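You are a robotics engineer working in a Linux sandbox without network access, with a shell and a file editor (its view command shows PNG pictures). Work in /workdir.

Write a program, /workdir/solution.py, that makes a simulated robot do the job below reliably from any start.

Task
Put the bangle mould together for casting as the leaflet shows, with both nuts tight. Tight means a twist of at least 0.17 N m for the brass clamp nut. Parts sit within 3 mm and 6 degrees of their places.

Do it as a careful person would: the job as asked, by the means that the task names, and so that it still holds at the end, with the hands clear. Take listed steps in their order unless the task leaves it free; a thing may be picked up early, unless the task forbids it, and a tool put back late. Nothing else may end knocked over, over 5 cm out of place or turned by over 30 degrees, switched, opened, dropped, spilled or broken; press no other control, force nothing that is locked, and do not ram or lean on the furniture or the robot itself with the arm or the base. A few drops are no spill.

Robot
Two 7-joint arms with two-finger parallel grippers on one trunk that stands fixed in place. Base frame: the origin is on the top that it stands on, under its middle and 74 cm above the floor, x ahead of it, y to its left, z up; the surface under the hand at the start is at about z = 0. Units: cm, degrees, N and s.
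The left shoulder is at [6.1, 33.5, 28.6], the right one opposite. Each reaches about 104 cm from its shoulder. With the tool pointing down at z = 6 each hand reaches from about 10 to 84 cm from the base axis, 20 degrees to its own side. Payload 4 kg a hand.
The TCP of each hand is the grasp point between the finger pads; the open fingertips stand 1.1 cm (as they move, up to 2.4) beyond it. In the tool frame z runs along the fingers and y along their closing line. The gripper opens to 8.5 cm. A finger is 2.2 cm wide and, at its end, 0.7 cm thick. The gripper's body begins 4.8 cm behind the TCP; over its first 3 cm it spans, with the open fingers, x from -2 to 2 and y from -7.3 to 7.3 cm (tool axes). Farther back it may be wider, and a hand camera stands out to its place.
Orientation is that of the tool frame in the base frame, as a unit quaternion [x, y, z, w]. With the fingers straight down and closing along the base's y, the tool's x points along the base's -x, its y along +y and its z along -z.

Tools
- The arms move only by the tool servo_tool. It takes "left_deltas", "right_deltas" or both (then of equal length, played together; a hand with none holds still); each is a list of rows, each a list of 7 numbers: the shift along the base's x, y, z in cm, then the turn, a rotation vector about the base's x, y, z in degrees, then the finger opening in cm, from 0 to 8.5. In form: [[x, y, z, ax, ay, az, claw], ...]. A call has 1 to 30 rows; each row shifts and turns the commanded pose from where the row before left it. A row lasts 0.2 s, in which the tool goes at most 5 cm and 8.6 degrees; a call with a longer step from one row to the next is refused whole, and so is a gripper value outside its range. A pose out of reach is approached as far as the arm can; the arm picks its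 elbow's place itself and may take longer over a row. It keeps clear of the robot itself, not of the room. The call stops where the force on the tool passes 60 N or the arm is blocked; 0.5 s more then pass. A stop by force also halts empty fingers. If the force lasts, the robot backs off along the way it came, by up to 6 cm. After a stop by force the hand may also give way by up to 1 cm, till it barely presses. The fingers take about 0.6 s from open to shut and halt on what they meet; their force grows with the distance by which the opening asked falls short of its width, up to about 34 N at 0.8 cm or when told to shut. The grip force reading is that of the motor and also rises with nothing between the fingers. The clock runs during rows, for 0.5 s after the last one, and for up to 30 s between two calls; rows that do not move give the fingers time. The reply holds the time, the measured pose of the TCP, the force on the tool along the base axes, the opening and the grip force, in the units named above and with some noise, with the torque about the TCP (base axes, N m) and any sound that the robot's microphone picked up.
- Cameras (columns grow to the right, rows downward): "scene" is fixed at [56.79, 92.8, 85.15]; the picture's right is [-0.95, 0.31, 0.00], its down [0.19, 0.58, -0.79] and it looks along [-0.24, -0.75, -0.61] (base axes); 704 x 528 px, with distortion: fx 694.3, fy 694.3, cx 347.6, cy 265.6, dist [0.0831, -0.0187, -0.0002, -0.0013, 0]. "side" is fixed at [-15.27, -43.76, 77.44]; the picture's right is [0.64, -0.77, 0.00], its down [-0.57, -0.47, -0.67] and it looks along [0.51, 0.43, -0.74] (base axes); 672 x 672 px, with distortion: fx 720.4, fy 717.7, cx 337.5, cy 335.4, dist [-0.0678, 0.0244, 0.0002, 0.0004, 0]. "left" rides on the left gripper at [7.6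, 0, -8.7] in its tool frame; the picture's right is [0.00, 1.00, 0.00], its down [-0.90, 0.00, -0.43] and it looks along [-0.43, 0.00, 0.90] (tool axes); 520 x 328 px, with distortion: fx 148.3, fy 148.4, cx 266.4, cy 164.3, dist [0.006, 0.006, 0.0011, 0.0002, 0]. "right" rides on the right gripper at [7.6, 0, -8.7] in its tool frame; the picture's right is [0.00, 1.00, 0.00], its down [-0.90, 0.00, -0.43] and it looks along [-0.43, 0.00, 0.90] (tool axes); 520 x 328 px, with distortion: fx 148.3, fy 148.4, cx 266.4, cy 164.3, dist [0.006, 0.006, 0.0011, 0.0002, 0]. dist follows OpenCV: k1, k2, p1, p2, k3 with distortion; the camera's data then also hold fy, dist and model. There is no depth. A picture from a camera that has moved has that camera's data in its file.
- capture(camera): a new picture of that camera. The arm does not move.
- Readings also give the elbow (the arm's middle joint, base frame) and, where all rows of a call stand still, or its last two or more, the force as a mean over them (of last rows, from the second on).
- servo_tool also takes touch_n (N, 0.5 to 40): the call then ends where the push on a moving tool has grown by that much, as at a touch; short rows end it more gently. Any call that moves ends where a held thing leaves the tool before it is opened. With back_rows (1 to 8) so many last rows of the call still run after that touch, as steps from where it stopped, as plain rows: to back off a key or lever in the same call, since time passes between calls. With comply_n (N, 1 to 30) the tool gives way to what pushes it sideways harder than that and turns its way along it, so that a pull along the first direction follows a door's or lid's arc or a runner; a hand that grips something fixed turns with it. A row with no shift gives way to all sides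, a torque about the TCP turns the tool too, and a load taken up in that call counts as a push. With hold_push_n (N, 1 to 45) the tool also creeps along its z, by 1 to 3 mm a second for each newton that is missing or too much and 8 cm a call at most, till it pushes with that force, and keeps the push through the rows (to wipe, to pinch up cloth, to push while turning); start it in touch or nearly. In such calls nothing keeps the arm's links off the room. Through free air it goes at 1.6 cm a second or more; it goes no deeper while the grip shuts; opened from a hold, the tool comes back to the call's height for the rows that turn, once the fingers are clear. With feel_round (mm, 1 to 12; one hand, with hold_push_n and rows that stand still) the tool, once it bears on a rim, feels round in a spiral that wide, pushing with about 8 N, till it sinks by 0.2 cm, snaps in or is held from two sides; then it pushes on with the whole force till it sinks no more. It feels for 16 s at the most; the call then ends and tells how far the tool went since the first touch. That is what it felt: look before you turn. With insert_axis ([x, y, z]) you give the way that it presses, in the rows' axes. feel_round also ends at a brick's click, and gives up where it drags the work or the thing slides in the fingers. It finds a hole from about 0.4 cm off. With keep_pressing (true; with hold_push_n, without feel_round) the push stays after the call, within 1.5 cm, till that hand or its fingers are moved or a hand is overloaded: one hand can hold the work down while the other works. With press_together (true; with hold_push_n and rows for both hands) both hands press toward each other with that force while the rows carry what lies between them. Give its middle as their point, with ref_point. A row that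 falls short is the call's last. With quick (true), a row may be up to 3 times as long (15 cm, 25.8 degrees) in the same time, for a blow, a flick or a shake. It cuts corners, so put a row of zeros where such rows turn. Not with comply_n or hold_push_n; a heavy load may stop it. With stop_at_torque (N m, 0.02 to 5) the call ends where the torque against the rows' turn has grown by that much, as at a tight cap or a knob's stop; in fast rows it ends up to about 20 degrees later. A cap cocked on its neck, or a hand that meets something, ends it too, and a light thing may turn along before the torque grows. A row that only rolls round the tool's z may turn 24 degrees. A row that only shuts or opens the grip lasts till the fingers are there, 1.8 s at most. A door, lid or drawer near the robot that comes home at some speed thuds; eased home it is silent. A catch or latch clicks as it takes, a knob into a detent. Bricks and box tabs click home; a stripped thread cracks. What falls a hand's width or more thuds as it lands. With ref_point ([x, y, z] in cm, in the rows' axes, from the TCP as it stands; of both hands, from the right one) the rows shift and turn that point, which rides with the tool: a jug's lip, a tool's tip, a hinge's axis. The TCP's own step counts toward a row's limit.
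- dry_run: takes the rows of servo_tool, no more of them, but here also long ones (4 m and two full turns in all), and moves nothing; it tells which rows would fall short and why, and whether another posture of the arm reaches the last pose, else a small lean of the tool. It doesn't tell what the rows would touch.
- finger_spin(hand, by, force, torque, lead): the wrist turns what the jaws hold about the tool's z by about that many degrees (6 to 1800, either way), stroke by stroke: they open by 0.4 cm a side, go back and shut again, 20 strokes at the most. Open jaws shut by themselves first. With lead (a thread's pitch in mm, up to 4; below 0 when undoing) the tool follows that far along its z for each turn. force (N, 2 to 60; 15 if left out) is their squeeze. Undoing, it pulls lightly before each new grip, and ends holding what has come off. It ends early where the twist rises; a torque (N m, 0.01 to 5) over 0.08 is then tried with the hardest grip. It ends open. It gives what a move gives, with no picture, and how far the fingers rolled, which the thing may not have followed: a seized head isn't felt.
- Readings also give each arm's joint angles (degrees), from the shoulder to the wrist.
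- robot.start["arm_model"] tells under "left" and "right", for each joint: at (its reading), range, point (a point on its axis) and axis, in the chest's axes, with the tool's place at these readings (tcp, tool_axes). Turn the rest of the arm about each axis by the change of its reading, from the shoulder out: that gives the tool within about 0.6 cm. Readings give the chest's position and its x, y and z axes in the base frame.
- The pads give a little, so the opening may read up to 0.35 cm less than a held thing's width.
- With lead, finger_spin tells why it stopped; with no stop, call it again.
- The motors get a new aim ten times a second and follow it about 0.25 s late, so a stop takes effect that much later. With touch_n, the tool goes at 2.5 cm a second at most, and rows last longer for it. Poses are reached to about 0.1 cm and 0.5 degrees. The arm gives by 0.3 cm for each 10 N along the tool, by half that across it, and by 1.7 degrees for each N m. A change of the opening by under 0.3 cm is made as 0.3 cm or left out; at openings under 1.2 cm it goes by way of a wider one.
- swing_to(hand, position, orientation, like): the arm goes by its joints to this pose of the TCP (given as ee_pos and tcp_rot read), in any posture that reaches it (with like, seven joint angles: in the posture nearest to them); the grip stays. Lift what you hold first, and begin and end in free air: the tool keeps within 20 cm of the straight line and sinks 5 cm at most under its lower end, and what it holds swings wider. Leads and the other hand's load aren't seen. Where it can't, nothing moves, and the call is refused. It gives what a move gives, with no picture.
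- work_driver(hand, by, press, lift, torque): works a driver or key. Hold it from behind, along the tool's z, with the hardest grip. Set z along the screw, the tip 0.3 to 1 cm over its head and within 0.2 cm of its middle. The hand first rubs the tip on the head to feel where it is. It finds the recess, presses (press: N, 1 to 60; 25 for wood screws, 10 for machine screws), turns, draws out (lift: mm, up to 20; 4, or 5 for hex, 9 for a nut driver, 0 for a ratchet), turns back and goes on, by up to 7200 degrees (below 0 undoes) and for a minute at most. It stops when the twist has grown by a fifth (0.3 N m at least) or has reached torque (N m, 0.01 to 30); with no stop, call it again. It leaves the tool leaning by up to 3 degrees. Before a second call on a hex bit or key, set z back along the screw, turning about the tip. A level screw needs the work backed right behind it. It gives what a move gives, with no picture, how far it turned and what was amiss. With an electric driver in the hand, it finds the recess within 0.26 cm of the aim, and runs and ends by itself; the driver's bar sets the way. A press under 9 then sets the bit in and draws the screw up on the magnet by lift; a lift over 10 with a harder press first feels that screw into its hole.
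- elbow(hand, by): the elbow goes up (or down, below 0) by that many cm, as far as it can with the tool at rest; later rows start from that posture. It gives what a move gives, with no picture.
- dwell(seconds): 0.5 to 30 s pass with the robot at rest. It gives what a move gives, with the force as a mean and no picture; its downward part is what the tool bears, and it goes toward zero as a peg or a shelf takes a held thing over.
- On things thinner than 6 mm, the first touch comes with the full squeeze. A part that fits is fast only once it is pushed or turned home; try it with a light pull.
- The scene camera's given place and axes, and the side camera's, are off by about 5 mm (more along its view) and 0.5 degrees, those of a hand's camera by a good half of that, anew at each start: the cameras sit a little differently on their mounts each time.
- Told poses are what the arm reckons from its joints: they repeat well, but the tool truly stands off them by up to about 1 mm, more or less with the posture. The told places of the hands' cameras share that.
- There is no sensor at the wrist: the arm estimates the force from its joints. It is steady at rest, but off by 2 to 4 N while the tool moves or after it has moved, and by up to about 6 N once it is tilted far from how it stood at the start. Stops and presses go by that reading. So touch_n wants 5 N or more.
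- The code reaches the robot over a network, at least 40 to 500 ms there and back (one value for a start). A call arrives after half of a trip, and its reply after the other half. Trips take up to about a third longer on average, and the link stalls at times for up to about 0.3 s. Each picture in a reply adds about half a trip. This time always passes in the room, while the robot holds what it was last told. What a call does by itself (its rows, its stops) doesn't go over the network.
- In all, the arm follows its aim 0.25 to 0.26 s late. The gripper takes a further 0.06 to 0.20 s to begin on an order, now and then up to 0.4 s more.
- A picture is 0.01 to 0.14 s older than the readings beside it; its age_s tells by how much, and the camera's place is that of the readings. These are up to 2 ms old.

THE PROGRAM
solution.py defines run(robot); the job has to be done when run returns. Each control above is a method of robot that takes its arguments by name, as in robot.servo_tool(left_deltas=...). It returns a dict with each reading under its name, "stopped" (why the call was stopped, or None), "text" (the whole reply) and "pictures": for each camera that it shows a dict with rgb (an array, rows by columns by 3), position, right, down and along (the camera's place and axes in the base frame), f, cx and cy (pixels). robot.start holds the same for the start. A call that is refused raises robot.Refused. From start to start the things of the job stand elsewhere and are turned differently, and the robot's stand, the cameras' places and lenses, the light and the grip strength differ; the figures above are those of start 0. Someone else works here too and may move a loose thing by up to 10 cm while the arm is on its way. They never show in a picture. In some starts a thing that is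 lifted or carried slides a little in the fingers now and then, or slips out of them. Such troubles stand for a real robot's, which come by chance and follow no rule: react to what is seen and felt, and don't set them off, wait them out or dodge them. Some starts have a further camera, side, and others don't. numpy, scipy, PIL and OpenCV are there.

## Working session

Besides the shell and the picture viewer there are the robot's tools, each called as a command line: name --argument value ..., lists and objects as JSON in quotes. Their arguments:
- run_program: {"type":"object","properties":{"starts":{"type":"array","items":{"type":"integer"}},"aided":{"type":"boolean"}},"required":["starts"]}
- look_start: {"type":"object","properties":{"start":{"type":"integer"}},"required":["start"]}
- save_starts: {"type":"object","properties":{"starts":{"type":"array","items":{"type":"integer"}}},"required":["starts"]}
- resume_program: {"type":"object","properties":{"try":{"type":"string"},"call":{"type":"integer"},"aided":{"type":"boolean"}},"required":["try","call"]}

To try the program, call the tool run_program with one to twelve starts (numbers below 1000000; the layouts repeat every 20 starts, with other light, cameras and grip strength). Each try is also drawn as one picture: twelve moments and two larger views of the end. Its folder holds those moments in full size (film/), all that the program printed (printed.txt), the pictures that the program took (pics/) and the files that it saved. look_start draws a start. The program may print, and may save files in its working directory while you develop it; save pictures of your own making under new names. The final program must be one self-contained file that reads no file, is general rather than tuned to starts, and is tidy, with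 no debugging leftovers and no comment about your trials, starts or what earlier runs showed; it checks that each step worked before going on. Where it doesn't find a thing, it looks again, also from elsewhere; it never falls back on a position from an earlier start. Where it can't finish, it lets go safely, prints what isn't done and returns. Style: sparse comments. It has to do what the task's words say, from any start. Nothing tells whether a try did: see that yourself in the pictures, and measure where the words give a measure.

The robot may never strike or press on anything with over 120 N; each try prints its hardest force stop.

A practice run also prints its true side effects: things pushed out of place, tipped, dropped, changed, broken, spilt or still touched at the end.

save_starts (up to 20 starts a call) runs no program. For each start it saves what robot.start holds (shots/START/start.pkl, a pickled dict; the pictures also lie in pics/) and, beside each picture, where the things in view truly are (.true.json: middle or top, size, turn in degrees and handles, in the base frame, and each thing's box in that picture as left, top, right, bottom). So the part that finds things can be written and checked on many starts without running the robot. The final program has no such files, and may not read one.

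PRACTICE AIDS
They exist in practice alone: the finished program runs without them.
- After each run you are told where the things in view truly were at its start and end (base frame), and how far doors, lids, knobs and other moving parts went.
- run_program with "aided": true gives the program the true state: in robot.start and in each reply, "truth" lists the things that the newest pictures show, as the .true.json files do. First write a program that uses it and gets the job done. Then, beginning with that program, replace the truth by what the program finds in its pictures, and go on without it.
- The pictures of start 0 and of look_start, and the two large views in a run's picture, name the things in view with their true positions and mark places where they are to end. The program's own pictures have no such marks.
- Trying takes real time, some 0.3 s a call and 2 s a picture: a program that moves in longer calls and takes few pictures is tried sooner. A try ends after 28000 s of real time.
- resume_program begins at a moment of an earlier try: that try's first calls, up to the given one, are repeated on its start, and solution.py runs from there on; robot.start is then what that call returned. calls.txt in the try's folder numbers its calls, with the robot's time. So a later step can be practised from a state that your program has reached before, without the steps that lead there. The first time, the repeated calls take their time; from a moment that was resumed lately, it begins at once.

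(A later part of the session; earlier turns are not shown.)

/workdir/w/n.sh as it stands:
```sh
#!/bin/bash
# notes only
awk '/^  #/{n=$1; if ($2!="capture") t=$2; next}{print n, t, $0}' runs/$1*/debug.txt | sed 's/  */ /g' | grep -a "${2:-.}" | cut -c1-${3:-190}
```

```bash
cd /workdir; sed -n 1,350p src/f_job.py
```

```text
# ---------------------------------------------------------------- the job

STEPS = [CORE, SHELL, SHELL, PLATE, NUT, NUT, VENT, CONE]
WORK_AREA = np.array([[9.0, -55.0], [54.0, 55.0]])
FELT, SURFACES = 0.5, (0.3, 1.3, 3.2)
PITCH, NUT_START, SPIN_OPENING = 0.1, 0.63, 3.8
TIGHT, FIRM = 0.18, 0.3
SHELL_DROP, SHELL_HOVER, RUN_UP, DRAG = 1.3, 2.1, 1.5, 3.0


class Seat:
    """Where a part belongs on another. Its foot engages at the height entry, and is let go short of its place."""

    def __init__(self, on, at, turned, entry, short=0.0):
        self.on, self.at, self.turned, self.entry, self.short = on, np.array(at, float), turned, entry, short

    @property
    def p(self):
        return self.on.at(self.at)

    @property
    def yaw(self):
        return self.on.yaw + self.turned

    def apart(self, other):
        return np.linalg.norm(other.p - self.p) + abs(wrap(other.yaw - self.yaw))

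    def holds(self, part):
        """Whether the part sits here; a nut may still stand high on its stud, a shell be askew on it."""
        anchor = np.array([STUD * (part.kind is SHELL), 0, 0])
        off = part.at(anchor) - self.p - turn([0, 0, self.yaw]) @ anchor
        return (np.hypot(*off[:2]) < 0.35 and -0.4 < off[2] < (0.85 if part.kind is NUT else 0.3)
                and part.R[2, 2] > (0.997 if part.kind.big else 0.98)
                and (part.kind.round or abs(wrap(part.yaw - self.yaw)) < 15))


class Job(Bench):

    def __init__(self, robot):
        super().__init__(robot)
        self.asides, self.reviewed, self.nudges = itertools.cycle((0, 30, -75, 90)), False, 0

    def fitted(self, kind):
        return [part for part in self.parts if part.kind is kind and part.fitted]

    def loose(self, kind):
        return [part for part in self.parts if part.kind is kind and not part.fitted]

    def seats(self, kind):
        """The free places for a part of this kind."""
        on = (self.fitted(PLATE) or self.fitted(BASE))[0]
        if kind is CORE:
            return [Seat(on, BASE_TOP * UP, 0, 2.25)]
        if kind is SHELL:
            turns = [first.yaw - on.yaw + 180 for first in self.fitted(SHELL)] or [0, 180]
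            return [Seat(on, STUD * (np.round(heading(by)) - heading(by)) + BASE_TOP * UP, by, STUD_TOP, SHELL_DROP)
                    for by in turns]
        if kind is PLATE:
            return [Seat(on, (BASE_TOP + 2) * UP, by, 6.5) for by in (0, 180)]
        if kind is NUT:
            seats = [Seat(on, (x, 0, 0.8), 0, STUD_TOP, NUT_START) for x in (STUD, -STUD)]
            return [seat for seat in seats if all(np.linalg.norm(seat.p - nut.p) > 3 for nut in self.fitted(NUT))]
        return [Seat(on, (VENT_PORT if kind is VENT else CONE_PORT) - 0.73 * UP, 0, PLATE_TOP)]

    # looking

    def look(self, arm):
        view = View(arm, self.robot.capture(camera=arm.side)['pictures'][arm.side])
        if arm.load:
            self.check_load(arm, view)
            view = view.without([arm.load.part])
        return view

    def check_load(self, arm, view):
        """Follow a held part that has slid or swung in the fingers."""
        load, kind, pinch = arm.load, arm.load.kind, arm.load.grasp.pinch
        if not arm.holds(load.grasp.width):
            raise Trouble(f'the {kind.name} slipped out')
        p, R = load.seen or (load.p, load.R)
        fits, sideways = [], 0.03 if load.seen and load.sure else 0.3
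        doubt, axes = 0.04 if kind.big or load.missed else 0.35, frame(arm.pose[3], 0, arm.pose[5])
        for slid, swung, hinge in ((0, 0, 0), (0, 0, 5), (0.6, 0, 0), (0.6, 0, 5), (0, 10, 5), (0, -10, 5)):
            body = Body(kind.shape, arm.p + arm.R @ p, arm.R @ R, (sideways, 0.1, 0.5, 0.5, hinge, 0.5), axes)
            body.pivot = pinch
            body.p, body.R = body.moved(np.array([0, 0, slid, 0, swung, 0]))
            fit([body], [view], (5, 4, 3, 2, 2))
            fits.append((body.match - doubt * bool(hinge) - 0.05 * bool(slid or swung), body))
            if hinge and body.match > 0.7:
                break
        body = max(fits, key=lambda option: option[0])[1]
        shift = ((body.at(pinch) - arm.p) @ arm.R - p - R @ pinch) * [1, 0, 1]
        swing = Rot.from_matrix(arm.R.T @ body.R @ R.T).as_rotvec(degrees=True) * [0, 1, 0]
        changed = np.linalg.norm(shift) > 0.15 or abs(swing[1]) > (1.2 if kind.big else 2.5)
        note('   in hand', shift, swing[1].round(1), f'{body.match:.2f}', 'CHANGED' * bool(changed and load.seen), np.round([f[1].match for f in fits], 2))
        if body.match > 0.5 and (changed or not load.seen):
            def moved(p, R):
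                return p + R @ pinch + shift - turn(swing) @ R @ pinch, turn(swing) @ R
            if load.seen or not load.sure:
                load.p, load.R = moved(load.p, load.R)
            p, R = moved(p, R)
        load.seen = p, R
        load.follow(arm.p, arm.R)

    def inspect(self, arm, pose, joints):
        """Look at what lies under the pose from both sides, and then from just above it."""
        near = [part.heights.max() for part in self.parts
                if np.linalg.norm(part.middle - pose[:3]) < 25 and not (arm.load and part is arm.load.part)]
        lowest = self.lowest(arm, pose[None, :3], frame(*pose[3:])[None])
        hover = raised(pose, max(5, max(near, default=0) + 1.5 - lowest))
        poses = np.array([hover + pose_at(9 * heading(pose[3] + way), by)
                          for by in (0, 25, -25) for way in (40, -40, 90, -90, 0, 135, -135)])
        angles = arm.reach(poses, joints)
        cost = strain(angles) + np.arange(21) + 50 * (self.clearance(arm, angles, 8.5, arm.load and arm.load.part) < 1)
        ways = [way for way in cost.argsort()[:2] if cost[way] < 50]
        self.travel(arm, *((poses[ways[0]], angles[ways[0]]) if ways else (hover, arm.reach(hover, joints)[0])))
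        views = [self.look(arm)]
        for stop in [*poses[ways[1:]], hover]:
            arm.go(stop, 2.5)
            views.append(self.look(arm))
        return views

    def survey(self):
        """Pictures of the whole work area, with the cameras turned another way than the last time."""
        views, aside = [], next(self.asides)
        for arm in self.arms:
            arm.claw = 8.5
            for x, y, z in ((26, 4, 22), (26, 19, 22), (28, 34, 25)):
                pose = pose_at([x, y * arm.sign, z], 180 + aside * arm.sign)
                self.travel(arm, pose, arm.postures(pose[None])[0])
                views.append(self.look(arm))
        return views

    def calibrate(self, arm, views):
        """Measure how the camera sits on the hand, from four sides of a flat part."""
        views = [view for view in views if view.arm is arm]
        parts = locate(SHELL, views, WORK_AREA, SURFACES[:1], 2) + locate(PLATE, views, WORK_AREA, SURFACES[:1])
        parts, bases = [part for part in parts if part.level], locate(BASE, views, WORK_AREA, [0])
        if not parts:
            return
        part = min(parts, key=lambda part: np.linalg.norm(part.middle - [30, 18 * arm.sign, 0]))
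        out, close = part.middle - arm.shoulder, []
        spot = arm.shoulder + heading(bearing(out)) * max(25.5, np.hypot(*out[:2])) + 9 * UP
        for way in (45, 135, 225, 315):
            pose = pose_at(spot, bearing(out) + way)
            self.travel(arm, pose, arm.postures(pose[None])[0])
            close.append(self.look(arm))
        part.freedom = np.array([1, 1, 0, 0, 0, 5.0])
        fit([part], close, (12, 10, 8, 6, 4, 3), calibrate=True)
        part.freedom[2] = 0.5
        fit([part, *bases], views + close, (4, 3, 2, 2), calibrate=True)
        note('   height', part.p, part.match, [base.match for base in bases], arm.mount)
        on_table = part.p[2] < FELT / 2 and any(base.match > 0.7 for base in bases)
        part.p[2], part.freedom[2] = 0 if on_table else FELT, 0
        fit([part], close, (4, 3, 2, 2), calibrate=True)
        note('calib', arm.side, arm.mount, part.p, part.yaw, part.match)
        arm.calibrated = part.match > 0.7
        arm.mount = arm.mount * arm.calibrated

    def track(self, views):
        """Bring the pose of the mould, and of the shells while they show, up to date."""
        mould = [part for part in self.parts if part.fitted]
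        guide = (self.fitted(PLATE) or self.fitted(BASE))[0]
        poses = [(part.p, part.R) for part in mould]
        p, R = guide.p, guide.R

        def carry(to):
            change = to.R @ R.T
            for part, (old_p, old_R) in zip(mould, poses):
                part.p, part.R = to.p + change @ (old_p - p), change @ old_R

        def guesses():
            yield Part(guide.kind, p, R)
            for guess in level_guesses(guide.kind, views, around(p, 16), [p[2]], 4):
                yield Part(guide.kind, guess.p, guess.R @ turn([0, 0, 180 * (guess.R[:, 0] @ R[:, 0] < 0)]))

        matches = []
        if guide.kind is BASE:
            views = [view.less(view.stencil(PLATE).mask) for view in views]
        for guess in guesses():
            carry(guess)
            bare = [view.without([part for part in mould if part.p[2] > p[2]]) for view in views]
            fit([guess], bare, (5, 4, 3, 2, 2))
            note('   track', guide.kind.name, guess.p - p, f'{guess.yaw - bearing(R[:, 0]):.2f} m{guess.match:.2f} s{guess.seen:.2f}')
            matches.append(guess.match)
            if guess.match > (0.7 if guide.kind is BASE and len(matches) > 1 else 0.55):
                carry(guess)
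                break
        else:
            carry(Part(guide.kind, p, R))
            if matches[0] < max(0.35, max(matches) - 0.05):
                raise Trouble('the mould is not to be seen')
        for shell in self.fitted(SHELL) if guide.kind is BASE else ():
            trial = Body(SHELL.shape, shell.p, shell.R, (0.1, 0.1, 0, 0, 0, 5))
            trial.pivot = np.array([STUD, 0, 0])
            fit([trial], views, (8, 6, 4, 3, 2, 2))
            note('   shell', (trial.p - guide.p) @ guide.R, f'{wrap(2 * (trial.yaw - guide.yaw)) / 2:.2f} m{trial.match:.2f} s{trial.seen:.2f}')
            if trial.match > 0.55 and trial.seen > 0.2:
                shell.p, shell.R = trial.p, trial.R

    def take_stock(self, views):
        """Find the mould and all parts that are still loose."""
        if self.fitted(BASE):
            self.track(views)
        parts = [part for part in self.parts if part.fitted] or locate(BASE, views, WORK_AREA, [0], least=POSSIBLE)
        for kind in dict.fromkeys(STEPS) if parts else ():
            missing = STEPS.count(kind) - len(self.fitted(kind))
            if missing:
                bare = [view.without(self.fitted(kind)) for view in views]
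                parts += locate(kind, bare, WORK_AREA, SURFACES, missing, least=LIKELY if kind.big else POSSIBLE)
        self.parts = parts

    def spot(self, part, views):
        """Find the part again, close up; the record of it is replaced or struck out."""
        kind = part.kind
        others = [other for other in self.parts if other.kind is kind and other is not part]
        hints = [Part(kind, part.p + high * UP, part.R) for high in (0, 1.2)]
        found = locate(kind, [view.without(others) for view in views], around(part.middle, 13),
                       {0.3, round(part.heights.min(), 1)}, hints=hints)
        self.parts.remove(part)
        if not found:
            raise Trouble(f'the {kind.name} is not where it was')
        resting = found[0].level or (not kind.big and abs(found[0].R[2, 2]) < 0.3)
        for above in found[0].heights.min() - np.array([0, FELT]):
            found[0].p[2] -= above * (resting and abs(above) < 0.22)
        found[0].shifted = part.shifted
        self.parts.insert(0, found[0])
        return found[0]

    def begin(self):
        """Measure the room, calibrate both cameras and find the base."""
        views = [View(arm, self.robot.start['pictures'][arm.side]) for arm in self.arms]
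        for arm in self.arms:
            arm.go(raised(arm.aim, max(1, 31 - arm.p[2])))
        foot = find_leaflet(views)
        if foot is None:
            foot = find_leaflet([self.look(arm) for arm in self.arms])
        self.leaflet = self.leaflet if foot is None else foot
        for arm in self.arms + self.arms:
            if abs(arm.joints - self.rest(arm)[1]).max() > 30:
                with contextlib.suppress(Trouble):
                    arm.swing(*self.rest(arm))
        for _ in range(4):
            with contextlib.suppress(Trouble):
                note('SURVEY')
                views = self.survey()
                self.sides = [max(side, table_edge(views, sign)) for side, sign in zip(self.sides, (1, -1))]
                note('room', self.leaflet.ravel(), self.sides)
                for arm in self.arms:
                    if not arm.calibrated:
                        self.calibrate(arm, views)
                if all(arm.calibrated for arm in self.arms):
                    self.take_stock(views)
            if self.parts:
                return
        raise Trouble('the mould and its parts were not found')

    # handling

    def pick(self, arm, part, grasp, grip):
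        """Take the part and lift it; tells whether the fingers got well down round it."""
        kind, back = part.kind, -frame(grip[3], 0, grip[5])[:, 2]
        arm.claw = grasp.opening
        arm.go(offset(grip, (arm.aim[2] - grip[2]) * back), 2.0)
        arm.play(arm.still(2))
        left = arm.lower(offset(grip, back), 0.5)
        left = left + 1.0 if left else arm.lower(grip if part.upright else raised(grip, -0.15), 0.25)
        if left > part.handle(grasp)[1] + (-0.5 if part.upright else 0.05):
            self.blocked.append((grip, 4))
            raise Trouble(f'something is in the way of the {kind.name}')
        if left:
            arm.go(raised(arm.aim, 0.1))
        arm.grip(grasp.width - 1.0)
        if not arm.holds(grasp.width):
            arm.grip(grasp.opening)
            raise Trouble(f'the fingers missed the {kind.name}')
        arm.load = Load(part, grasp, arm.p, arm.R)
        arm.load.home = arm.aim, arm.joints
        if part.level and kind.big and part.p[2] < 0.7:
            self.vacated.append(arm.load.origin)
        if arm.load.sure:
            self.look(arm)
        arm.go(raised(arm.aim, 2.5), 1.0)
        self.look(arm)
        return part.upright or part.shifted or left < 0.5

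    def let_go(self, arm, press_to=None):
        """Open and rise clear; if a pose is given, first press the part down with the fingertips as far as that."""
        grasp, arm.load = arm.load.grasp, None
        arm.grip(grasp.width + 0.8)
        if press_to is not None:
            arm.go(raised(arm.aim, grasp.depth + 0.7), 1.0)
            arm.grip(grasp.width - 0.9)
            arm.lower(press_to, 0.2)
            note('   pressed', 0, arm.p[2] - press_to[2])
        arm.go(raised(arm.aim, 4.5), 1.0)
        arm.claw = 8.5

    def set_down(self, arm, pose):
        arm.lower(raised(pose, -0.3), 0.3)
        arm.load.follow(arm.p, arm.R)
        self.let_go(arm)

    def shift(self, arm):
        """Put the load down so that it is better to take; failing that where it came from, or straight down."""
        load, options = arm.load, [(100.0, *arm.load.home)]
        landings = [self.landing(arm, load, None, yaws, spot)
                    for spot in self.spots(load) for yaws in EVERY_WAY.reshape(8, -1)]
        for cost, pose, joints in sorted(landings, key=lambda option: option[0]):
            if cost + 4 < min(option[0] for option in options):
                load.follow(pose[:3], frame(*pose[3:]))
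                options.append((cost + min(50, self.plan(load.part, self.seats(load.kind)[-1])[0]), pose, joints))
        load.part.shifted = True
        for cost, pose, joints in sorted(options, key=lambda option: option[0]):
            note('   shift', round(cost, 1), pose)
            if cost > 50:
                self.blocked.append((pose, 3))
            with contextlib.suppress(Refusal):
                self.travel(arm, raised(pose, 2.5), arm.reach(raised(pose, 2.5), joints)[0])
                return self.set_down(arm, pose)
        self.set_down(arm, raised(arm.aim, -self.lowest(arm, arm.p[None], arm.R[None])))

    def stroke(self, arm, pose, by, may_touch):
        """Come down at the pose with shut fingers and go sideways from there."""
        arm.grip(0)
        arm.go(np.r_[pose[:2], arm.aim[2:]], 2.0)
        if not arm.lower(pose, 0.3) or may_touch:
            arm.go(offset(arm.aim, by), 0.15)
        arm.go(offset(arm.aim, 6 * UP - 0.3 * by), 1.0)
        arm.claw = 8.5

    def drag(self, part):
        """Draw a part that no hand can take away from what is next to it, with the fingertips on or behind its top."""
        obstacles, (foot_x, foot_y, _) = self.obstacles(part), self.leaflet.T

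        def room(way):
            goal = (part.middle + DRAG * way)[:2]
            gaps = np.linalg.norm(obstacles[:, :2] - goal, axis=1) - obstacles[:, 3]
            return min(gaps.min(), np.interp(goal[1], foot_y, foot_x) - goal[0])

        way, points = max(map(heading, EVERY_WAY), key=room), part.at(part.kind.points)
        top = points[points[:, 2] > points[:, 2].max() - 0.2].mean(0)
        yaws, leans, backs = np.reshape(np.meshgrid(EVERY_WAY, [0.0, -15, 15, -30, 30], [1.6, 0.8, -0.3]), (3, -1))
        poses = pose_at(top - np.outer(backs, way) - tip_reach(0) * frame(yaws, leans)[:, :, 2], yaws, leans)
        arm, pose, joints = self.handiest(poses, 0, abs(leans) / 5 - 5 * backs, part)
        note('DRAG', arm.side, pose, way)
        seen = self.spot(part, self.inspect(arm, pose, joints))
        if np.linalg.norm(seen.middle - part.middle) < 0.7:
            pose = offset(pose, seen.middle - part.middle - 0.8 * UP)
```

```bash
cd /workdir; sed -n 351,700p src/f_job.py
```

```text
            able = np.isfinite(strain(arm.reach(offset(pose, np.outer(np.linspace(0, DRAG, 6), way)), joints)))
            self.stroke(arm, pose, DRAG * able.mean() * way, True)
            self.spot(seen, self.inspect(arm, pose, joints))

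    def shed(self, arm):
        """Strike out a part that has left its place in the fingers; if it hangs on there, take it back."""
        load, arm.load = arm.load, None
        self.parts.remove(load.part)
        arm.go(raised(arm.aim, 4), 1.0)
        arm.grip(0)
        note('   shed', arm.opening, arm.squeeze)
        if arm.opening > 0.3:
            pose, joints = load.home
            self.travel(arm, raised(pose, 6), arm.reach(raised(pose, 6), joints)[0])
            arm.lower(pose, 0.3)
        arm.grip(load.grasp.opening + 1)

    def free_hands(self):
        """Put down whatever is still held, and strike out what has been lost."""
        for arm in self.arms:
            if arm.load and arm.holds(arm.load.grasp.width):
                self.shift(arm)
            elif arm.load:
                self.shed(arm)

    def gauge(self, arm, seat, yaw):
        """Touch the plate beside the seat with the load's foot, to learn how far down that stands."""
        load, aside = arm.load, 1.7 * heading(bearing(seat.p - seat.on.p) + 90)
        poses = load.over((seat.p + [aside, -aside]) * [1, 1, 0] + PLATE_TOP * UP, yaw)
        pose = poses[self.clearance(arm, arm.reach(poses, arm.joints), arm.opening, load.part).argmax()]
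        arm.go(raised(pose, 2.0), 1.0)
        left = arm.lower(raised(pose, -0.9), 0.2)
        note('   gauge', round(left - 0.9, 2))
        arm.go(raised(pose, 2.0), 1.0)
        if not 0 < left < 1.8:
            raise Trouble(f'the {load.kind.name} sits badly in the fingers')
        load.p = load.p - (left - 0.9) * UP @ arm.R

    def insert(self, arm, seat, yaw):
        """Lower the load into its seat, trying round about wherever it lands short; tells whether it went in."""
        load, kind = arm.load, arm.load.kind
        if not kind.big:
            self.gauge(arm, seat, yaw)
        arm.go(load.over(seat.p * [1, 1, 0] + (seat.entry + 0.8) * UP, yaw), 1.0)
        short, beyond = (SHELL_HOVER, 0.0) if kind is SHELL else (seat.short, 0.7)
        centre, shift, twist, tries, ledge = np.zeros(3), np.zeros(3), 0.0, 0, seat.entry
        for count in range(24 if kind.big or load.missed else 7):
            if kind.big and count % 6 < 2:
                self.look(arm)
            goal = load.over(seat.p + shift + (short - beyond) * UP, yaw + twist)
            arm.go(np.r_[goal[:2], arm.aim[2], goal[3:]], 1.0)
            high = arm.lower(goal, 0.2) - beyond
            note('   lowered', count, round(high, 2), shift, twist)
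            if high < 0.2:
                if kind is SHELL:
                    self.rock(arm, seat, seat.p + shift, yaw)
                return high > (-0.5 if kind.big else -0.3)
            if not arm.holds(load.grasp.width):
                raise Trouble(f'the {kind.name} slipped out')
            foot, tries = seat.p[2] + short + high, tries + 1
            if foot < ledge - 0.22:
                centre, ledge, tries = shift, foot, 1
            threaded = ledge < seat.entry - 0.5
            shift = centre + (0.08 if threaded else 0.075 * np.sqrt(tries)) * heading(137.5 * tries)
            twist = 0.5 * (tries // 2 % 4) * (-1) ** tries * (threaded and kind is PLATE)
            arm.go(np.r_[arm.aim[:2], arm.p[2] + 0.3, arm.aim[3:]], 1.0)
        load.missed = True
        return False

    def rock(self, arm, seat, place, yaw):
        """Take a shell on down its stud. The second dips one horn to turn the first out of the other's way."""
        load, stud, square = arm.load, place + (STUD + 0.03) * heading(seat.yaw), -wrap(2 * seat.turned) / 2
        ways = [(SHELL_HOVER, 2.5, 0), (1.95, 2.5, 3), (1.95, -1.5, 3), (1.5, -2.5, 1.5)]
        ways += [(SHELL_DROP, square + twist, 0) for twist in (2.2, -1.4, 0.7, 0)]
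        for high, twist, dip in ways if self.fitted(SHELL) else ways[-1:]:
            attitude = yaw + twist, load.lean - dip * np.sign(load.R[1, 0])
            hole = frame(*attitude) @ (load.p + load.R @ [STUD, 0, 0.4])
            arm.go(pose_at(stud + (high + 0.4) * UP - hole, *attitude), 0.2)

    def place(self, arm, seat):
        """Carry the load to the seat and leave it there; gives the tool's pose and joint angles at the seat."""
        load = arm.load
        for _ in range(4):
            cost, pose, joints = self.landing(arm, load, seat)
            if not np.isfinite(cost):
                break
            expected = seat.p
            try:
                self.track(self.inspect(arm, pose, joints))
            except Refusal:
                continue
            seat = min(self.seats(load.kind), key=seat.apart)
            yaw = pose[3] if load.kind.round else load.yaw_for(seat.yaw)
            note('PLACE', load.kind.name, pose, joints)
            if np.linalg.norm(seat.p - expected) < 1 and abs(load.lean - pose[4]) < 5 and self.insert(arm, seat, yaw):
                self.let_go(arm, raised(arm.aim, -0.6) if load.kind is SHELL else None)
                load.part.p, load.part.R = seat.p + NUT_START * (load.kind is NUT) * UP, turn([0, 0, seat.yaw])
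                return pose, joints
        raise Trouble(f'the {load.kind.name} does not go into its place')

    def settled(self, part):
        """Count the part as fitted if it sits in one of its places."""
        for seat in self.seats(part.kind):
            if seat.holds(part):
                part.fitted, part.R = True, turn([0, 0, part.yaw])
                part.p[2] = part.p[2] if part.kind is NUT else seat.p[2]
        return part.fitted

    def outlook(self, seat):
        """How awkward it will be to stand up what lies on its side, with the plate in this seat."""
        future, cost = copy.copy(self), 0.0
        plate = Part(PLATE, seat.p, turn([0, 0, seat.yaw]))
        plate.fitted = True
        future.parts = [plate, *self.fitted(CORE), *(Part(NUT, plate.at((x, 0, 0.8)), plate.R) for x in (STUD, -STUD))]
        for part in self.loose(VENT) + self.loose(CONE):
            if not part.upright:
                grasp = part.kind.grasps[0]
                grip = part.grips(grasp, np.array([bearing(part.R[:, 2])]), -45)[0]
                load = Load(part, grasp, grip[:3], frame(*grip[3:]))
                cost += min(30, *(future.landing(arm, load, future.seats(part.kind)[0])[0] for arm in self.arms))
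        return cost

    def next_move(self, kind):
        """The next part and, if it can be taken, its seat (none: shift it), hand, grasp, pose and joint angles."""
        parts, seats, centre = self.loose(kind), self.seats(kind), self.fitted(BASE)[0].p
        parts = [part for part in parts if np.linalg.norm(part.middle - centre) < 9] or parts
        plans = {(part, seat): self.plan(part, seat) for part in parts for seat in seats}

        def total(move):
            later = [plan[0] for other, plan in plans.items() if not set(other) & set(move)]
            return plans[move][0] + 0.9 * min(later + [50]) + (self.outlook(move[1]) if kind is PLATE else 0)

        move = min(plans, key=total)
        direct, part = np.isfinite(plans[move][0]), move[0]
        ready = part.upright if kind is NUT else kind.round or part.shifted or part.R[2, 2] > 0.998
        if direct and ready:
            return *move, *plans[move][1:]
        beside = [other for other in self.parts if not other.fitted and other not in parts
                  and np.linalg.norm(other.middle - part.middle) < 7]
        shifts = {other: self.plan(other, None) for other in ([part] if direct else parts + beside)}
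        other = min(shifts, key=lambda other: shifts[other][0] + (other in beside) * (3 + 20 * other.shifted))
        if np.isfinite(shifts[other][0]):
            return other, None, *shifts[other][1:]
        return (*move, *plans[move][1:]) if direct else (part,)

    def attempt(self, kind):
        """One go at bringing a part of this kind into its place."""
        if len(self.loose(kind) + self.fitted(kind)) < STEPS.count(kind):
            self.take_stock(self.survey())
        if any(self.settled(part) for part in self.loose(kind)):
            return
        if not self.loose(kind):
            raise Trouble(f'the {kind.name} is not to be found')
        expected, *move = self.next_move(kind)
        if not move:
            self.drag(expected)
            raise Trouble(f'no hand can take the {kind.name} where it is')
        seat, arm, grasp, grip, joints = move
        note('PICK', expected.kind.name, arm.side, grip, joints, 'RELAY' * (not seat), f'CORNER{grasp.turned:.0f}' * bool(grasp.turned))
        part = self.spot(expected, self.inspect(arm, grip, joints))
        if part.kind is kind and self.settled(part):
            return
        axis = 2 if part.kind.round else 0
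        if np.linalg.norm(part.middle - expected.middle) > 1 or part.R[:, axis] @ expected.R[:, axis] < 0.97:
            raise Trouble(f'the {kind.name} keeps moving')
        askew = bearing(part.R[:, axis]) - bearing(expected.R[:, axis]) if abs(part.R[2, axis]) < 0.9 else 0
        grip = part.grips(grasp, np.array([grip[3] + askew]), grip[4])[0]
        if not self.pick(arm, part, grasp, grip) or not seat:
            self.shift(arm)
            raise Trouble(f'the {kind.name} lies awkwardly')
        last, self.reviewed = self.place(arm, seat), False
        try:
            part.fitted = True
            views = self.inspect(arm, *last)
            self.track(views)
        except Trouble:
            self.parts.remove(part)
            raise
        part.fitted = False
        if not self.settled(self.spot(part, views)):
            raise Trouble(f'the {kind.name} did not stay in its place')

    def twist(self, shell):
        return wrap(2 * (shell.yaw - self.fitted(BASE)[0].yaw)) / 2

    def crooked(self):
        """Whether a shell stands askew on its stud while it can still be turned."""
        limit = min(2 + self.nudges / 2, 5)
        return not self.fitted(PLATE) and any(abs(self.twist(shell)) > limit for shell in self.fitted(SHELL))

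    def square(self):
        """Push the side of the shell that stands most askew back into line, with the shut fingers."""
        shell, base = max(self.fitted(SHELL), key=lambda shell: abs(self.twist(shell))), self.fitted(BASE)[0]
        along, centre, poses = shell.yaw - self.twist(shell), base.p, []
        way, self.nudges = along + 90 * np.sign(self.twist(shell)), self.nudges + 1
        for ahead, lean in itertools.product((1, -1), range(-30, 31, 10)):
            attitude, overhang = (way + 90 - 90 * ahead, lean), 0.7 * np.tan(np.radians(max(0, -ahead * lean)))
            corner = centre + heading(along) - (SHELL_SIDE[1][1] + RUN_UP + overhang) * heading(way) + 2.5 * UP
            poses.append(pose_at(corner - frame(*attitude) @ [-1.1 * ahead, 0, tip_reach(0)], *attitude))
        arm, pose, joints = self.handiest(np.array(poses), 0, abs(np.array(poses)[:, 4]) / 8)
        note('SQUARE', arm.side, pose, np.array([self.twist(shell) for shell in self.fitted(SHELL)]))
        self.track(self.inspect(arm, pose, joints))
        if np.linalg.norm(base.p - centre) < 0.5:
            pose = offset(pose, base.p - centre)
            self.stroke(arm, pose, (RUN_UP + 0.08 + abs(pose[4]) / 200) * heading(way), False)
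            self.track(self.inspect(arm, pose, joints))
        if self.crooked():
            raise Trouble('the shells stand askew')

    def tighten(self):
        """Spin a nut down its stud till it takes the twist asked for, give it some more, and see that it is down."""
        nut, best = next(nut for nut in self.fitted(NUT) if not nut.tight), (np.inf,)
        grasp = NUT.grasps[0]
        for arm, ahead in itertools.product(self.arms, (-80, -95, -65)):
            stroke = nut.grips(grasp, bearing(nut.p - arm.shoulder) + ahead - np.array([0, 80, 160]), 0)
            joints = arm.postures(stroke)[::6]
            cost = strain(joints).sum() + 20 * max(0, 0.5 - self.clearance(arm, joints, SPIN_OPENING, nut).min())
            best = min(best, (cost, arm, stroke[0], joints[0]), key=lambda option: option[0])
        if len(best) == 1:
            raise Trouble('no hand can turn the nut')
        _, arm, pose, joints = best
        note('SPIN', arm.side, pose, joints)
        high = self.nut_height(nut, self.inspect(arm, pose, joints))
        seated = PLATE_TOP + grasp.at[2] - 0.95 + tip_reach(grasp.width)
        arm.claw = SPIN_OPENING
        arm.go(np.r_[nut.p[:2], arm.aim[2:]], 2.0)
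        arm.play(arm.still(2))
        if arm.lower(np.r_[arm.aim[:2], seated + max(0.0, high), arm.aim[3:]], 0.4):
            raise Trouble('the fingers do not get round the nut')
        for _ in range(4):
            stopped, rolled = arm.spin(1800, TIGHT, PITCH)
            high -= PITCH * rolled / 360
            arm.go(np.r_[arm.aim[:2], seated + max(0.0, high), arm.aim[3:]])
            if stopped:
                break
        if 'twist' in stopped:
            arm.spin(45, FIRM, PITCH)
        arm.go(raised(arm.aim, 4.5), 1.0)
        arm.unwind(pose[3], joints)
        arm.claw = 8.5
        nut.tight = self.nut_height(nut, self.inspect(arm, pose, joints)) < 0.25 and 'twist' in stopped
        if not nut.tight:
            raise Trouble('a nut does not come tight')

    def nut_height(self, nut, views):
        """How far the nut stands above the plate."""
        self.track(views)
        fits = [Body(NUT.shape, np.r_[nut.p[:2], PLATE_TOP + high], np.eye(3), (0.5, 0.5, 0.7, 0, 0, 0))
                for high in (0, NUT_START)]
        fit(fits, views, (4, 3, 2, 2))
        seen = max(fits, key=lambda body: body.match)
        note('   nut', seen.p - nut.p, seen.p[2], f'{seen.match:.2f}')
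        if seen.match < LIKELY or np.linalg.norm((seen.p - nut.p)[:2]) > 0.5:
            self.parts.remove(nut)
            raise Trouble('a nut is not to be seen on its stud')
        nut.p = seen.p
        return nut.p[2] - PLATE_TOP

    def review(self):
        """Look the finished mould over; what has left its port has to be fitted again."""
        plate = self.fitted(PLATE)[0]
        poses = pose_at([*plate.p[:2], 11], EVERY_WAY)
        arm, pose, joints = self.handiest(poses, 8.5, 3 * abs(np.sin(np.radians(EVERY_WAY - plate.yaw))))
        note('REVIEW', arm.side, pose)
        views = self.inspect(arm, pose, joints)
        self.track(views)
        self.reviewed = True
        for part in self.fitted(VENT) + self.fitted(CONE):
            part.fitted = False
            with contextlib.suppress(Trouble):
                self.settled(self.spot(part, views))

    def to_do(self):
        """The steps that are left, in the leaflet's order, each as words and as a function."""
        steps = []
        for kind in dict.fromkeys(STEPS):
            missing = STEPS.count(kind) - len(self.fitted(kind))
            steps += [(f'fit a {kind.name}', functools.partial(self.attempt, kind))] * missing
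            if kind is SHELL and self.crooked():
                steps.append(('square the shells', self.square))
            if kind is NUT:
                steps += [('tighten a nut', self.tighten)] * (2 - sum(nut.tight for nut in self.fitted(NUT)))
        return steps + [('look the mould over', self.review)] * (not self.reviewed)

    def assemble(self):
        self.begin()
        in_a_row, in_all = 0, 0
        while self.to_do():
            try:
                self.free_hands()
                self.to_do()[0][1]()
                in_a_row = 0
            except Trouble as trouble:
                note('TROUBLE', trouble)
                in_a_row, in_all = in_a_row + 1, in_all + 1
                if in_a_row > 14 or in_all > 40:
                    raise

    def withdraw(self):
        """Put down what is still held and take both hands clear."""
        for _ in range(3):
            with contextlib.suppress(Trouble):
                self.free_hands()
            for arm in self.arms:
                with contextlib.suppress(Trouble):
                    if arm.p[2] < 14:
                        arm.go(raised(arm.aim, 15 - arm.p[2]), 1.5)
                    self.park(arm)


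def run(robot):
    job = Job(robot)
    try:
        job.assemble()
        print('The mould is put together and both nuts are tight.')
    except Exception as trouble:
        note('GAVE UP', __import__('traceback').format_exc())
        print(f'Stopped, as {trouble}. Not done: {", ".join(words for words, _ in job.to_do())}.')
    job.withdraw()
```

```bash
cd /workdir; ls runs | tail -15; cat w/s.sh; d=runs/046_start144; ls $d; grep -n "" $d/debug.txt | grep -n -E "#36[0-9]|#37[0-9]|#38[0-9]" | cut -c1-260 | head -70
```

```text
044_start136
044_start137
045_start132
046_start140
046_start141
046_start142
046_start143
046_start144
046_start145
046_start146
046_start147
046_start148
046_start149
046_start150
046_start151
#!/bin/bash
# compact story of a run
w/n.sh $1 "TROUBLE\|PICK\|lowered\|pressed\|CHANGED\|SPIN\|calib\|nut \[\|gauge\|REVIEW\|SQUARE\|DRAG" 400 | python3 -c "
import sys,re
out=[];last=None
for l in sys.stdin:
    w=l.split();n,t=w[0],w[1];r=' '.join(w[2:])
    if w[2]=='PICK':
        m=re.search(r'PICK (.*) (left|right) \[(.*?)\]',r);g=m[3].split();s=f'\n{n} {t} {m[1]} {m[2][0]} {float(g[0]):.0f},{float(g[1]):.0f} y{float(g[3]):.0f} l{float(g[4]):.0f}'+' RELAY'*('RELAY' in r)+(' TURNED'+r.split('CORNER')[1] if 'CORNER' in r else '')
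    elif w[2]=='lowered': s=f'{float(w[4]):.1f}' if w[3]!='0' else f'L:{float(w[4]):.1f}'
    elif w[2]=='gauge': s='G:'+w[3]
    elif w[2]=='SQUARE': s=n+' SQ'+r[r.rindex('['):]
    elif w[2]=='DRAG': s=f'\n{n} {t} '+r
    elif w[2]=='REVIEW': s=f'\n{n} {t} REVIEW'
    elif w[2]=='pressed': s=f'P:{float(w[4]):.2f}'
    elif w[2]=='TROUBLE': s=n+' !'+r[8:70]
    elif 'CHANGED' in r: s=n+' CH'+r[7:r.index('CHANGED')]
    elif w[2]=='SPIN': s=f'\n{n} {t} SPIN {w[3]}'
    elif w[2]=='calib': s='cal '+w[3][0]+' %.2f'%float(w[-1])
    elif w[2]=='nut': s='N%.2f/'%float(w[-2])+w[-1]
    else: continue
    if s!=last or w[2]=='lowered': out.append(s)
    last=s
print(' '.join(out))"
calls.txt
debug.txt
film
film.png
log.pkl
pics
printed.txt
solution.py
547:547:  #360 1065.5 servo_tool r  [32.39, 6.3, 9.25] F [-0.3, -0.7, 2.0] T [0.24, -0.05, 0.04] w 1.21 38.1 J [58, 49, -4, 76, 8, 75, 11]
548:548:  #361 1066.6 servo_tool r  [32.48, 6.19, 9.23] F [-0.9, -0.7, 0.5] T [0.24, -0.05, 0.2] w 1.21 37.6 J [57, 49, -4, 76, 8, 75, 11]
549:549:  #362 1068.9 servo_tool r {'touch_n': 7} [32.49, 6.14, 8.17] F [-1.3, 1.5, 5.0] T [0.07, -0.14, 0.25] w 1.21 37.6 J [57, 50, -4, 76, 8, 74, 11] stopped in row 8 (right hand): the force on the tool changed by as much as was asked; the commanded pose no
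551:551:  #363 1070.4 servo_tool r  [32.5, 6.14, 8.16] F [-1.2, 1.5, 4.4] T [0.05, -0.15, 0.26] w 2.0 0.1 J [57, 50, -4, 76, 8, 74, 11]
552:552:  #364 1072.3 servo_tool r  [32.49, 6.07, 12.66] F [0.6, -0.8, 2.1] T [0.32, 0.01, -0.01] w 2.0 0.2 J [57, 46, -4, 74, 8, 79, 12]
554:554:  #365 1073.8 swing_to r {'position': [36.289676588738665, -1.951138891929622, 13.20000000000149]} [36.34, -1.97, 13.23] F [-1.5, 1.2, -0.4] T [-0.11, -0.17, 0.17] w 2.0 0.0 J [50, 40, -2, 85, 9, 73, 19]
555:555:  #366 capture {'camera': 'right'}
556:556:  #367 1076.0 servo_tool r  [25.04, 1.05, 13.21] F [-0.4, 1.4, 2.0] T [-0.03, -0.03, 0.14] w 8.51 0.0 J [61, 37, -4, 93, 6, 70, 7]
557:557:  #368 capture {'camera': 'right'}
558:558:  #369 1078.1 servo_tool r  [32.43, 6.21, 13.16] F [-1.3, 0.3, 0.5] T [0.07, -0.23, 0.13] w 8.51 0.1 J [58, 46, -4, 74, 8, 80, 12]
559:559:  #370 capture {'camera': 'right'}
565:565:  #371 1081.5 servo_tool r  [32.43, 6.19, 19.06] F [-0.7, 1.1, 2.0] T [0.06, -0.11, 0.13] w 8.51 0.0 J [57, 42, -4, 70, 8, 88, 13]
566:566:  #372 1090.3 swing_to r {'position': [25.128548732635632, -24.86816998563333, 19.0]} [25.09, -24.86, 19.02] F [-1.1, 1.4, 2.9] T [-0.54, -0.19, -0.04] w 8.51 0.1 J [-19, 21, 21, 138, -41, 71, 168]
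567:567:  #373 1092.1 servo_tool r  [25.21, -24.81, 8.76] F [-1.8, 1.6, 2.8] T [-0.55, -0.2, -0.04] w 8.51 0.0 J [-43, 42, -11, 140, -45, 43, 175] the right upper arm leant on something, up to 37 N stops so far: 1 stopped in row 5 (right hand): the arm was blo
571:571:  #374 1095.5 servo_tool r  [25.11, -24.77, 19.07] F [-1.7, -0.6, 1.6] T [-0.33, -0.13, -0.1] w 8.51 0.1 J [-50, 22, -18, 137, -36, 62, 155] the right upper arm leant on something, up to 12 N stops so far: 1
572:572:  #375 1098.2 swing_to r {'position': [25.128548732635632, -24.86816998563333, 19.0]} [25.14, -24.9, 18.97] F [-4.0, 0.6, 2.2] T [-0.49, -0.41, -0.3] w 8.51 0.0 J [-18, 21, 23, 138, -41, 72, 170] stops so far: 1
573:573:  #376 1100.0 servo_tool r  [25.21, -24.86, 8.73] F [-2.9, 0.1, 0.9] T [-0.26, -0.34, -0.16] w 8.51 0.0 J [-43, 42, -11, 140, -45, 43, 176] the right upper arm leant on something, up to 40 N stops so far: 2 stopped in row 5 (right hand): the arm was bl
577:577:  #377 1103.0 servo_tool r  [25.16, -24.82, 12.03] F [-2.5, 1.2, 1.1] T [-0.36, -0.25, -0.26] w 8.51 0.1 J [-47, 36, -16, 140, -40, 47, 167] the right upper arm leant on something, up to 5 N stops so far: 2
578:578:  #378 1121.0 swing_to r {'position': [25.128548732635632, -24.86816998563333, 12.0]} [25.09, -24.87, 11.97] F [-1.9, 1.2, -0.5] T [-0.13, -0.26, -0.02] w 8.51 0.1 J [-16, 37, 27, 142, -51, 65, -172] stops so far: 2
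579:579:  #379 1122.3 servo_tool r  [25.1, -24.85, 8.28] F [-0.8, 1.0, 1.5] T [-0.31, -0.08, 0.15] w 8.51 0.2 J [-18, 44, 24, 142, -57, 61, -164] stops so far: 2
580:580:  #380 capture {'camera': 'right'}
581:581:  #381 1123.7 servo_tool r  [25.11, -24.84, 8.3] F [-0.8, 1.0, 1.5] T [-0.31, -0.07, 0.13] w 8.51 0.0 J [-18, 44, 24, 142, -57, 61, -164] stops so far: 2
582:582:  #382 capture {'camera': 'right'}
584:584:  #383 1128.3 servo_tool r  [25.19, -24.96, 8.3] F [-0.8, 1.2, 1.3] T [-0.43, 0.0, 0.05] w 4.16 0.1 J [-18, 44, 24, 142, -56, 61, -164] stops so far: 2
585:585:  #384 1129.5 servo_tool r  [25.19, -24.96, 8.3] F [-0.8, 1.3, 1.4] T [-0.42, -0.01, 0.07] w 4.16 0.2 J [-18, 44, 24, 142, -56, 61, -164] stops so far: 2
586:586:  #385 1132.0 servo_tool r {'touch_n': 7} [25.22, -24.95, 4.27] F [-2.1, -0.2, 2.2] T [-0.4, -0.26, -0.04] w 4.16 0.1 J [-20, 53, 22, 141, -63, 58, -156] stops so far: 2
587:587:  #386 1133.9 servo_tool r {'touch_n': 7} [25.19, -24.95, 3.19] F [-2.6, 0.8, 1.5] T [-0.36, -0.32, -0.18] w 4.16 0.1 J [-20, 55, 21, 140, -65, 57, -154] stops so far: 2
588:588:  #387 1135.4 servo_tool r  [25.18, -24.95, 3.19] F [-2.5, 0.8, 1.5] T [-0.36, -0.35, -0.17] w 2.99 36.0 J [-20, 55, 21, 140, -65, 57, -154] stops so far: 2
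589:589:  #388 capture {'camera': 'right'}
591:591:  #389 1137.4 servo_tool r  [25.19, -24.96, 5.65] F [-2.0, -2.7, 1.1] T [-0.09, -0.28, -0.21] w 2.99 36.3 J [-19, 50, 23, 141, -61, 59, -159] stops so far: 2
```

```bash
cd /workdir; sed -n 365,385p runs/046_start144/calls.txt | cut -c1-400; cat w/dbg.py
```

```text
365 1073.8 s swing_to
366 1074.0 s capture
367 1076.0 s servo_tool
368 1076.2 s capture
369 1078.1 s servo_tool
370 1078.3 s capture
371 1081.5 s servo_tool
372 1090.3 s swing_to
373 1092.1 s servo_tool
374 1095.5 s servo_tool
375 1098.2 s swing_to
376 1100.0 s servo_tool
377 1103.0 s servo_tool
378 1121.0 s swing_to
379 1122.3 s servo_tool
380 1122.5 s capture
381 1123.7 s servo_tool
382 1123.9 s capture
383 1128.3 s servo_tool
384 1129.5 s servo_tool
385 1132.0 s servo_tool


_log = open('debug.txt', 'w', buffering=1)
def note(*a):
    print(*a, file=_log)


class Spy:
    def __init__(self, robot):
        self._r = robot; self.start = robot.start; self.Refused = robot.Refused; self.log = [('start', {}, self.slim(robot.start))]
    def slim(self, o):
        o = dict(o); o['pictures'] = {k: {a: b for a, b in v.items() if a != 'rgb'} for k, v in o.get('pictures', {}).items()}; return o
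    def __getattr__(self, name):
        def call(**kw):
            o = getattr(self._r, name)(**kw)
            self.log.append((name, kw, self.slim(o)))
            h = kw.get('hand') or ('left' if 'left_deltas' in kw else 'right')
            if 't' in o:
                extra = [l for l in o['text'].split('\n') if not l.startswith(('t:', 'left_', 'right_', 'chest', 'left joints', 'right joints'))]
                note(f"  #{len(self.log) - 1} {o['t']} {name} {h[0]}", {k: v for k, v in kw.items() if 'deltas' not in k and k not in ('hand', 'like', 'orientation')} or '', o[h + '_ee_pos'], 'F', o[h + '_contact_force'], 'T', o[h + '_wrist_torque'], 'w', o[h + '_gripper_width'], o[h + '_grip_force'], 'J', [round(j) for j in o[h + '_joint angles']], *extra)
            else:
                note(f"  #{len(self.log) - 1} {name} {kw if name == 'capture' else o['text']}")
            return o
        return call
    def save(self):
        import pickle
        pickle.dump(self.log, open('log.pkl', 'wb'))


_run = run
def run(robot):
    np.set_printoptions(suppress=True, precision=2, linewidth=160)
    spy = Spy(robot)
    try:
        _run(spy)
    finally:
        spy.save()
```

```bash
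cd /workdir; grep -l "leant" runs/*/debug.txt 2>/dev/null; echo; grep -h "leant" runs/*/debug.txt | cut -c1-330 | head -60; echo; sed -n 565,580p runs/046_start144/debug.txt | cut -c1-600
```

```text
runs/040_start4/debug.txt
runs/046_start144/debug.txt

  #79 227.7 servo_tool r  [26.64, -23.76, 15.54] F [0.9, 1.6, -2.2] T [-0.16, 0.17, 0.23] w 8.51 0.2 J [-37, 52, -106, 135, 52, 73, -81] the right upper arm leant on something, up to 83 N hardest press of base, trunk or arm so far: 80 N stops so far: 1 stopped in row 3 (right hand): the arm was blocked (upper arm on something ou
  #80 229.8 servo_tool r  [26.25, -21.79, 18.12] F [0.3, -1.3, -1.0] T [0.27, 0.06, -0.11] w 8.51 0.0 J [-36, 49, -109, 132, 48, 75, -79] the right upper arm leant on something, up to 90 N hardest press of base, trunk or arm so far: 83 N stops so far: 2 stopped in row 3 (right hand): the arm was blocked (upper arm on something o
  #373 1092.1 servo_tool r  [25.21, -24.81, 8.76] F [-1.8, 1.6, 2.8] T [-0.55, -0.2, -0.04] w 8.51 0.0 J [-43, 42, -11, 140, -45, 43, 175] the right upper arm leant on something, up to 37 N stops so far: 1 stopped in row 5 (right hand): the arm was blocked (upper arm on something outside); the commanded pose is now the measured 
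  #374 1095.5 servo_tool r  [25.11, -24.77, 19.07] F [-1.7, -0.6, 1.6] T [-0.33, -0.13, -0.1] w 8.51 0.1 J [-50, 22, -18, 137, -36, 62, 155] the right upper arm leant on something, up to 12 N stops so far: 1
  #376 1100.0 servo_tool r  [25.21, -24.86, 8.73] F [-2.9, 0.1, 0.9] T [-0.26, -0.34, -0.16] w 8.51 0.0 J [-43, 42, -11, 140, -45, 43, 176] the right upper arm leant on something, up to 40 N stops so far: 2 stopped in row 5 (right hand): the arm was blocked (upper arm on something outside); the commanded pose is now the measured
  #377 1103.0 servo_tool r  [25.16, -24.82, 12.03] F [-2.5, 1.2, 1.1] T [-0.36, -0.25, -0.26] w 8.51 0.1 J [-47, 36, -16, 140, -40, 47, 167] the right upper arm leant on something, up to 5 N stops so far: 2

  #371 1081.5 servo_tool r  [32.43, 6.19, 19.06] F [-0.7, 1.1, 2.0] T [0.06, -0.11, 0.13] w 8.51 0.0 J [57, 42, -4, 70, 8, 88, 13]
  #372 1090.3 swing_to r {'position': [25.128548732635632, -24.86816998563333, 19.0]} [25.09, -24.86, 19.02] F [-1.1, 1.4, 2.9] T [-0.54, -0.19, -0.04] w 8.51 0.1 J [-19, 21, 21, 138, -41, 71, 168]
  #373 1092.1 servo_tool r  [25.21, -24.81, 8.76] F [-1.8, 1.6, 2.8] T [-0.55, -0.2, -0.04] w 8.51 0.0 J [-43, 42, -11, 140, -45, 43, 175] the right upper arm leant on something, up to 37 N stops so far: 1 stopped in row 5 (right hand): the arm was blocked (upper arm on something outside); the commanded pose is now the measured one
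TROUBLE the right arm: stopped in row 5 (right hand): the arm was blocked (upper arm on something outside); the commanded pose is now the measured one
PICK pouring cone right [ 25.13 -24.87   3.3  -83.92 -50.    -0.  ] [ -16.97   55.74   25.    140.6   -65.36   60.62 -153.07]  
   route 1.1 z19
  #374 1095.5 servo_tool r  [25.11, -24.77, 19.07] F [-1.7, -0.6, 1.6] T [-0.33, -0.13, -0.1] w 8.51 0.1 J [-50, 22, -18, 137, -36, 62, 155] the right upper arm leant on something, up to 12 N stops so far: 1
  #375 1098.2 swing_to r {'position': [25.128548732635632, -24.86816998563333, 19.0]} [25.14, -24.9, 18.97] F [-4.0, 0.6, 2.2] T [-0.49, -0.41, -0.3] w 8.51 0.0 J [-18, 21, 23, 138, -41, 72, 170] stops so far: 1
  #376 1100.0 servo_tool r  [25.21, -24.86, 8.73] F [-2.9, 0.1, 0.9] T [-0.26, -0.34, -0.16] w 8.51 0.0 J [-43, 42, -11, 140, -45, 43, 176] the right upper arm leant on something, up to 40 N stops so far: 2 stopped in row 5 (right hand): the arm was blocked (upper arm on something outside); the commanded pose is now the measured one
TROUBLE the right arm: stopped in row 5 (right hand): the arm was blocked (upper arm on something outside); the commanded pose is now the measured one
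PICK pouring cone right [ 25.13 -24.87   3.3  -83.92 -50.    -0.  ] [ -16.97   55.74   25.    140.6   -65.36   60.62 -153.07]  
   route 1.1 z12
  #377 1103.0 servo_tool r  [25.16, -24.82, 12.03] F [-2.5, 1.2, 1.1] T [-0.36, -0.25, -0.26] w 8.51 0.1 J [-47, 36, -16, 140, -40, 47, 167] the right upper arm leant on something, up to 5 N stops so far: 2
  #378 1121.0 swing_to r {'position': [25.128548732635632, -24.86816998563333, 12.0]} [25.09, -24.87, 11.97] F [-1.9, 1.2, -0.5] T [-0.13, -0.26, -0.02] w 8.51 0.1 J [-16, 37, 27, 142, -51, 65, -172] stops so far: 2
  #379 1122.3 servo_tool r  [25.1, -24.85, 8.28] F [-0.8, 1.0, 1.5] T [-0.31, -0.08, 0.15] w 8.51 0.2 J [-18, 44, 24, 142, -57, 61, -164] stops so far: 2
  #380 capture {'camera': 'right'}
```

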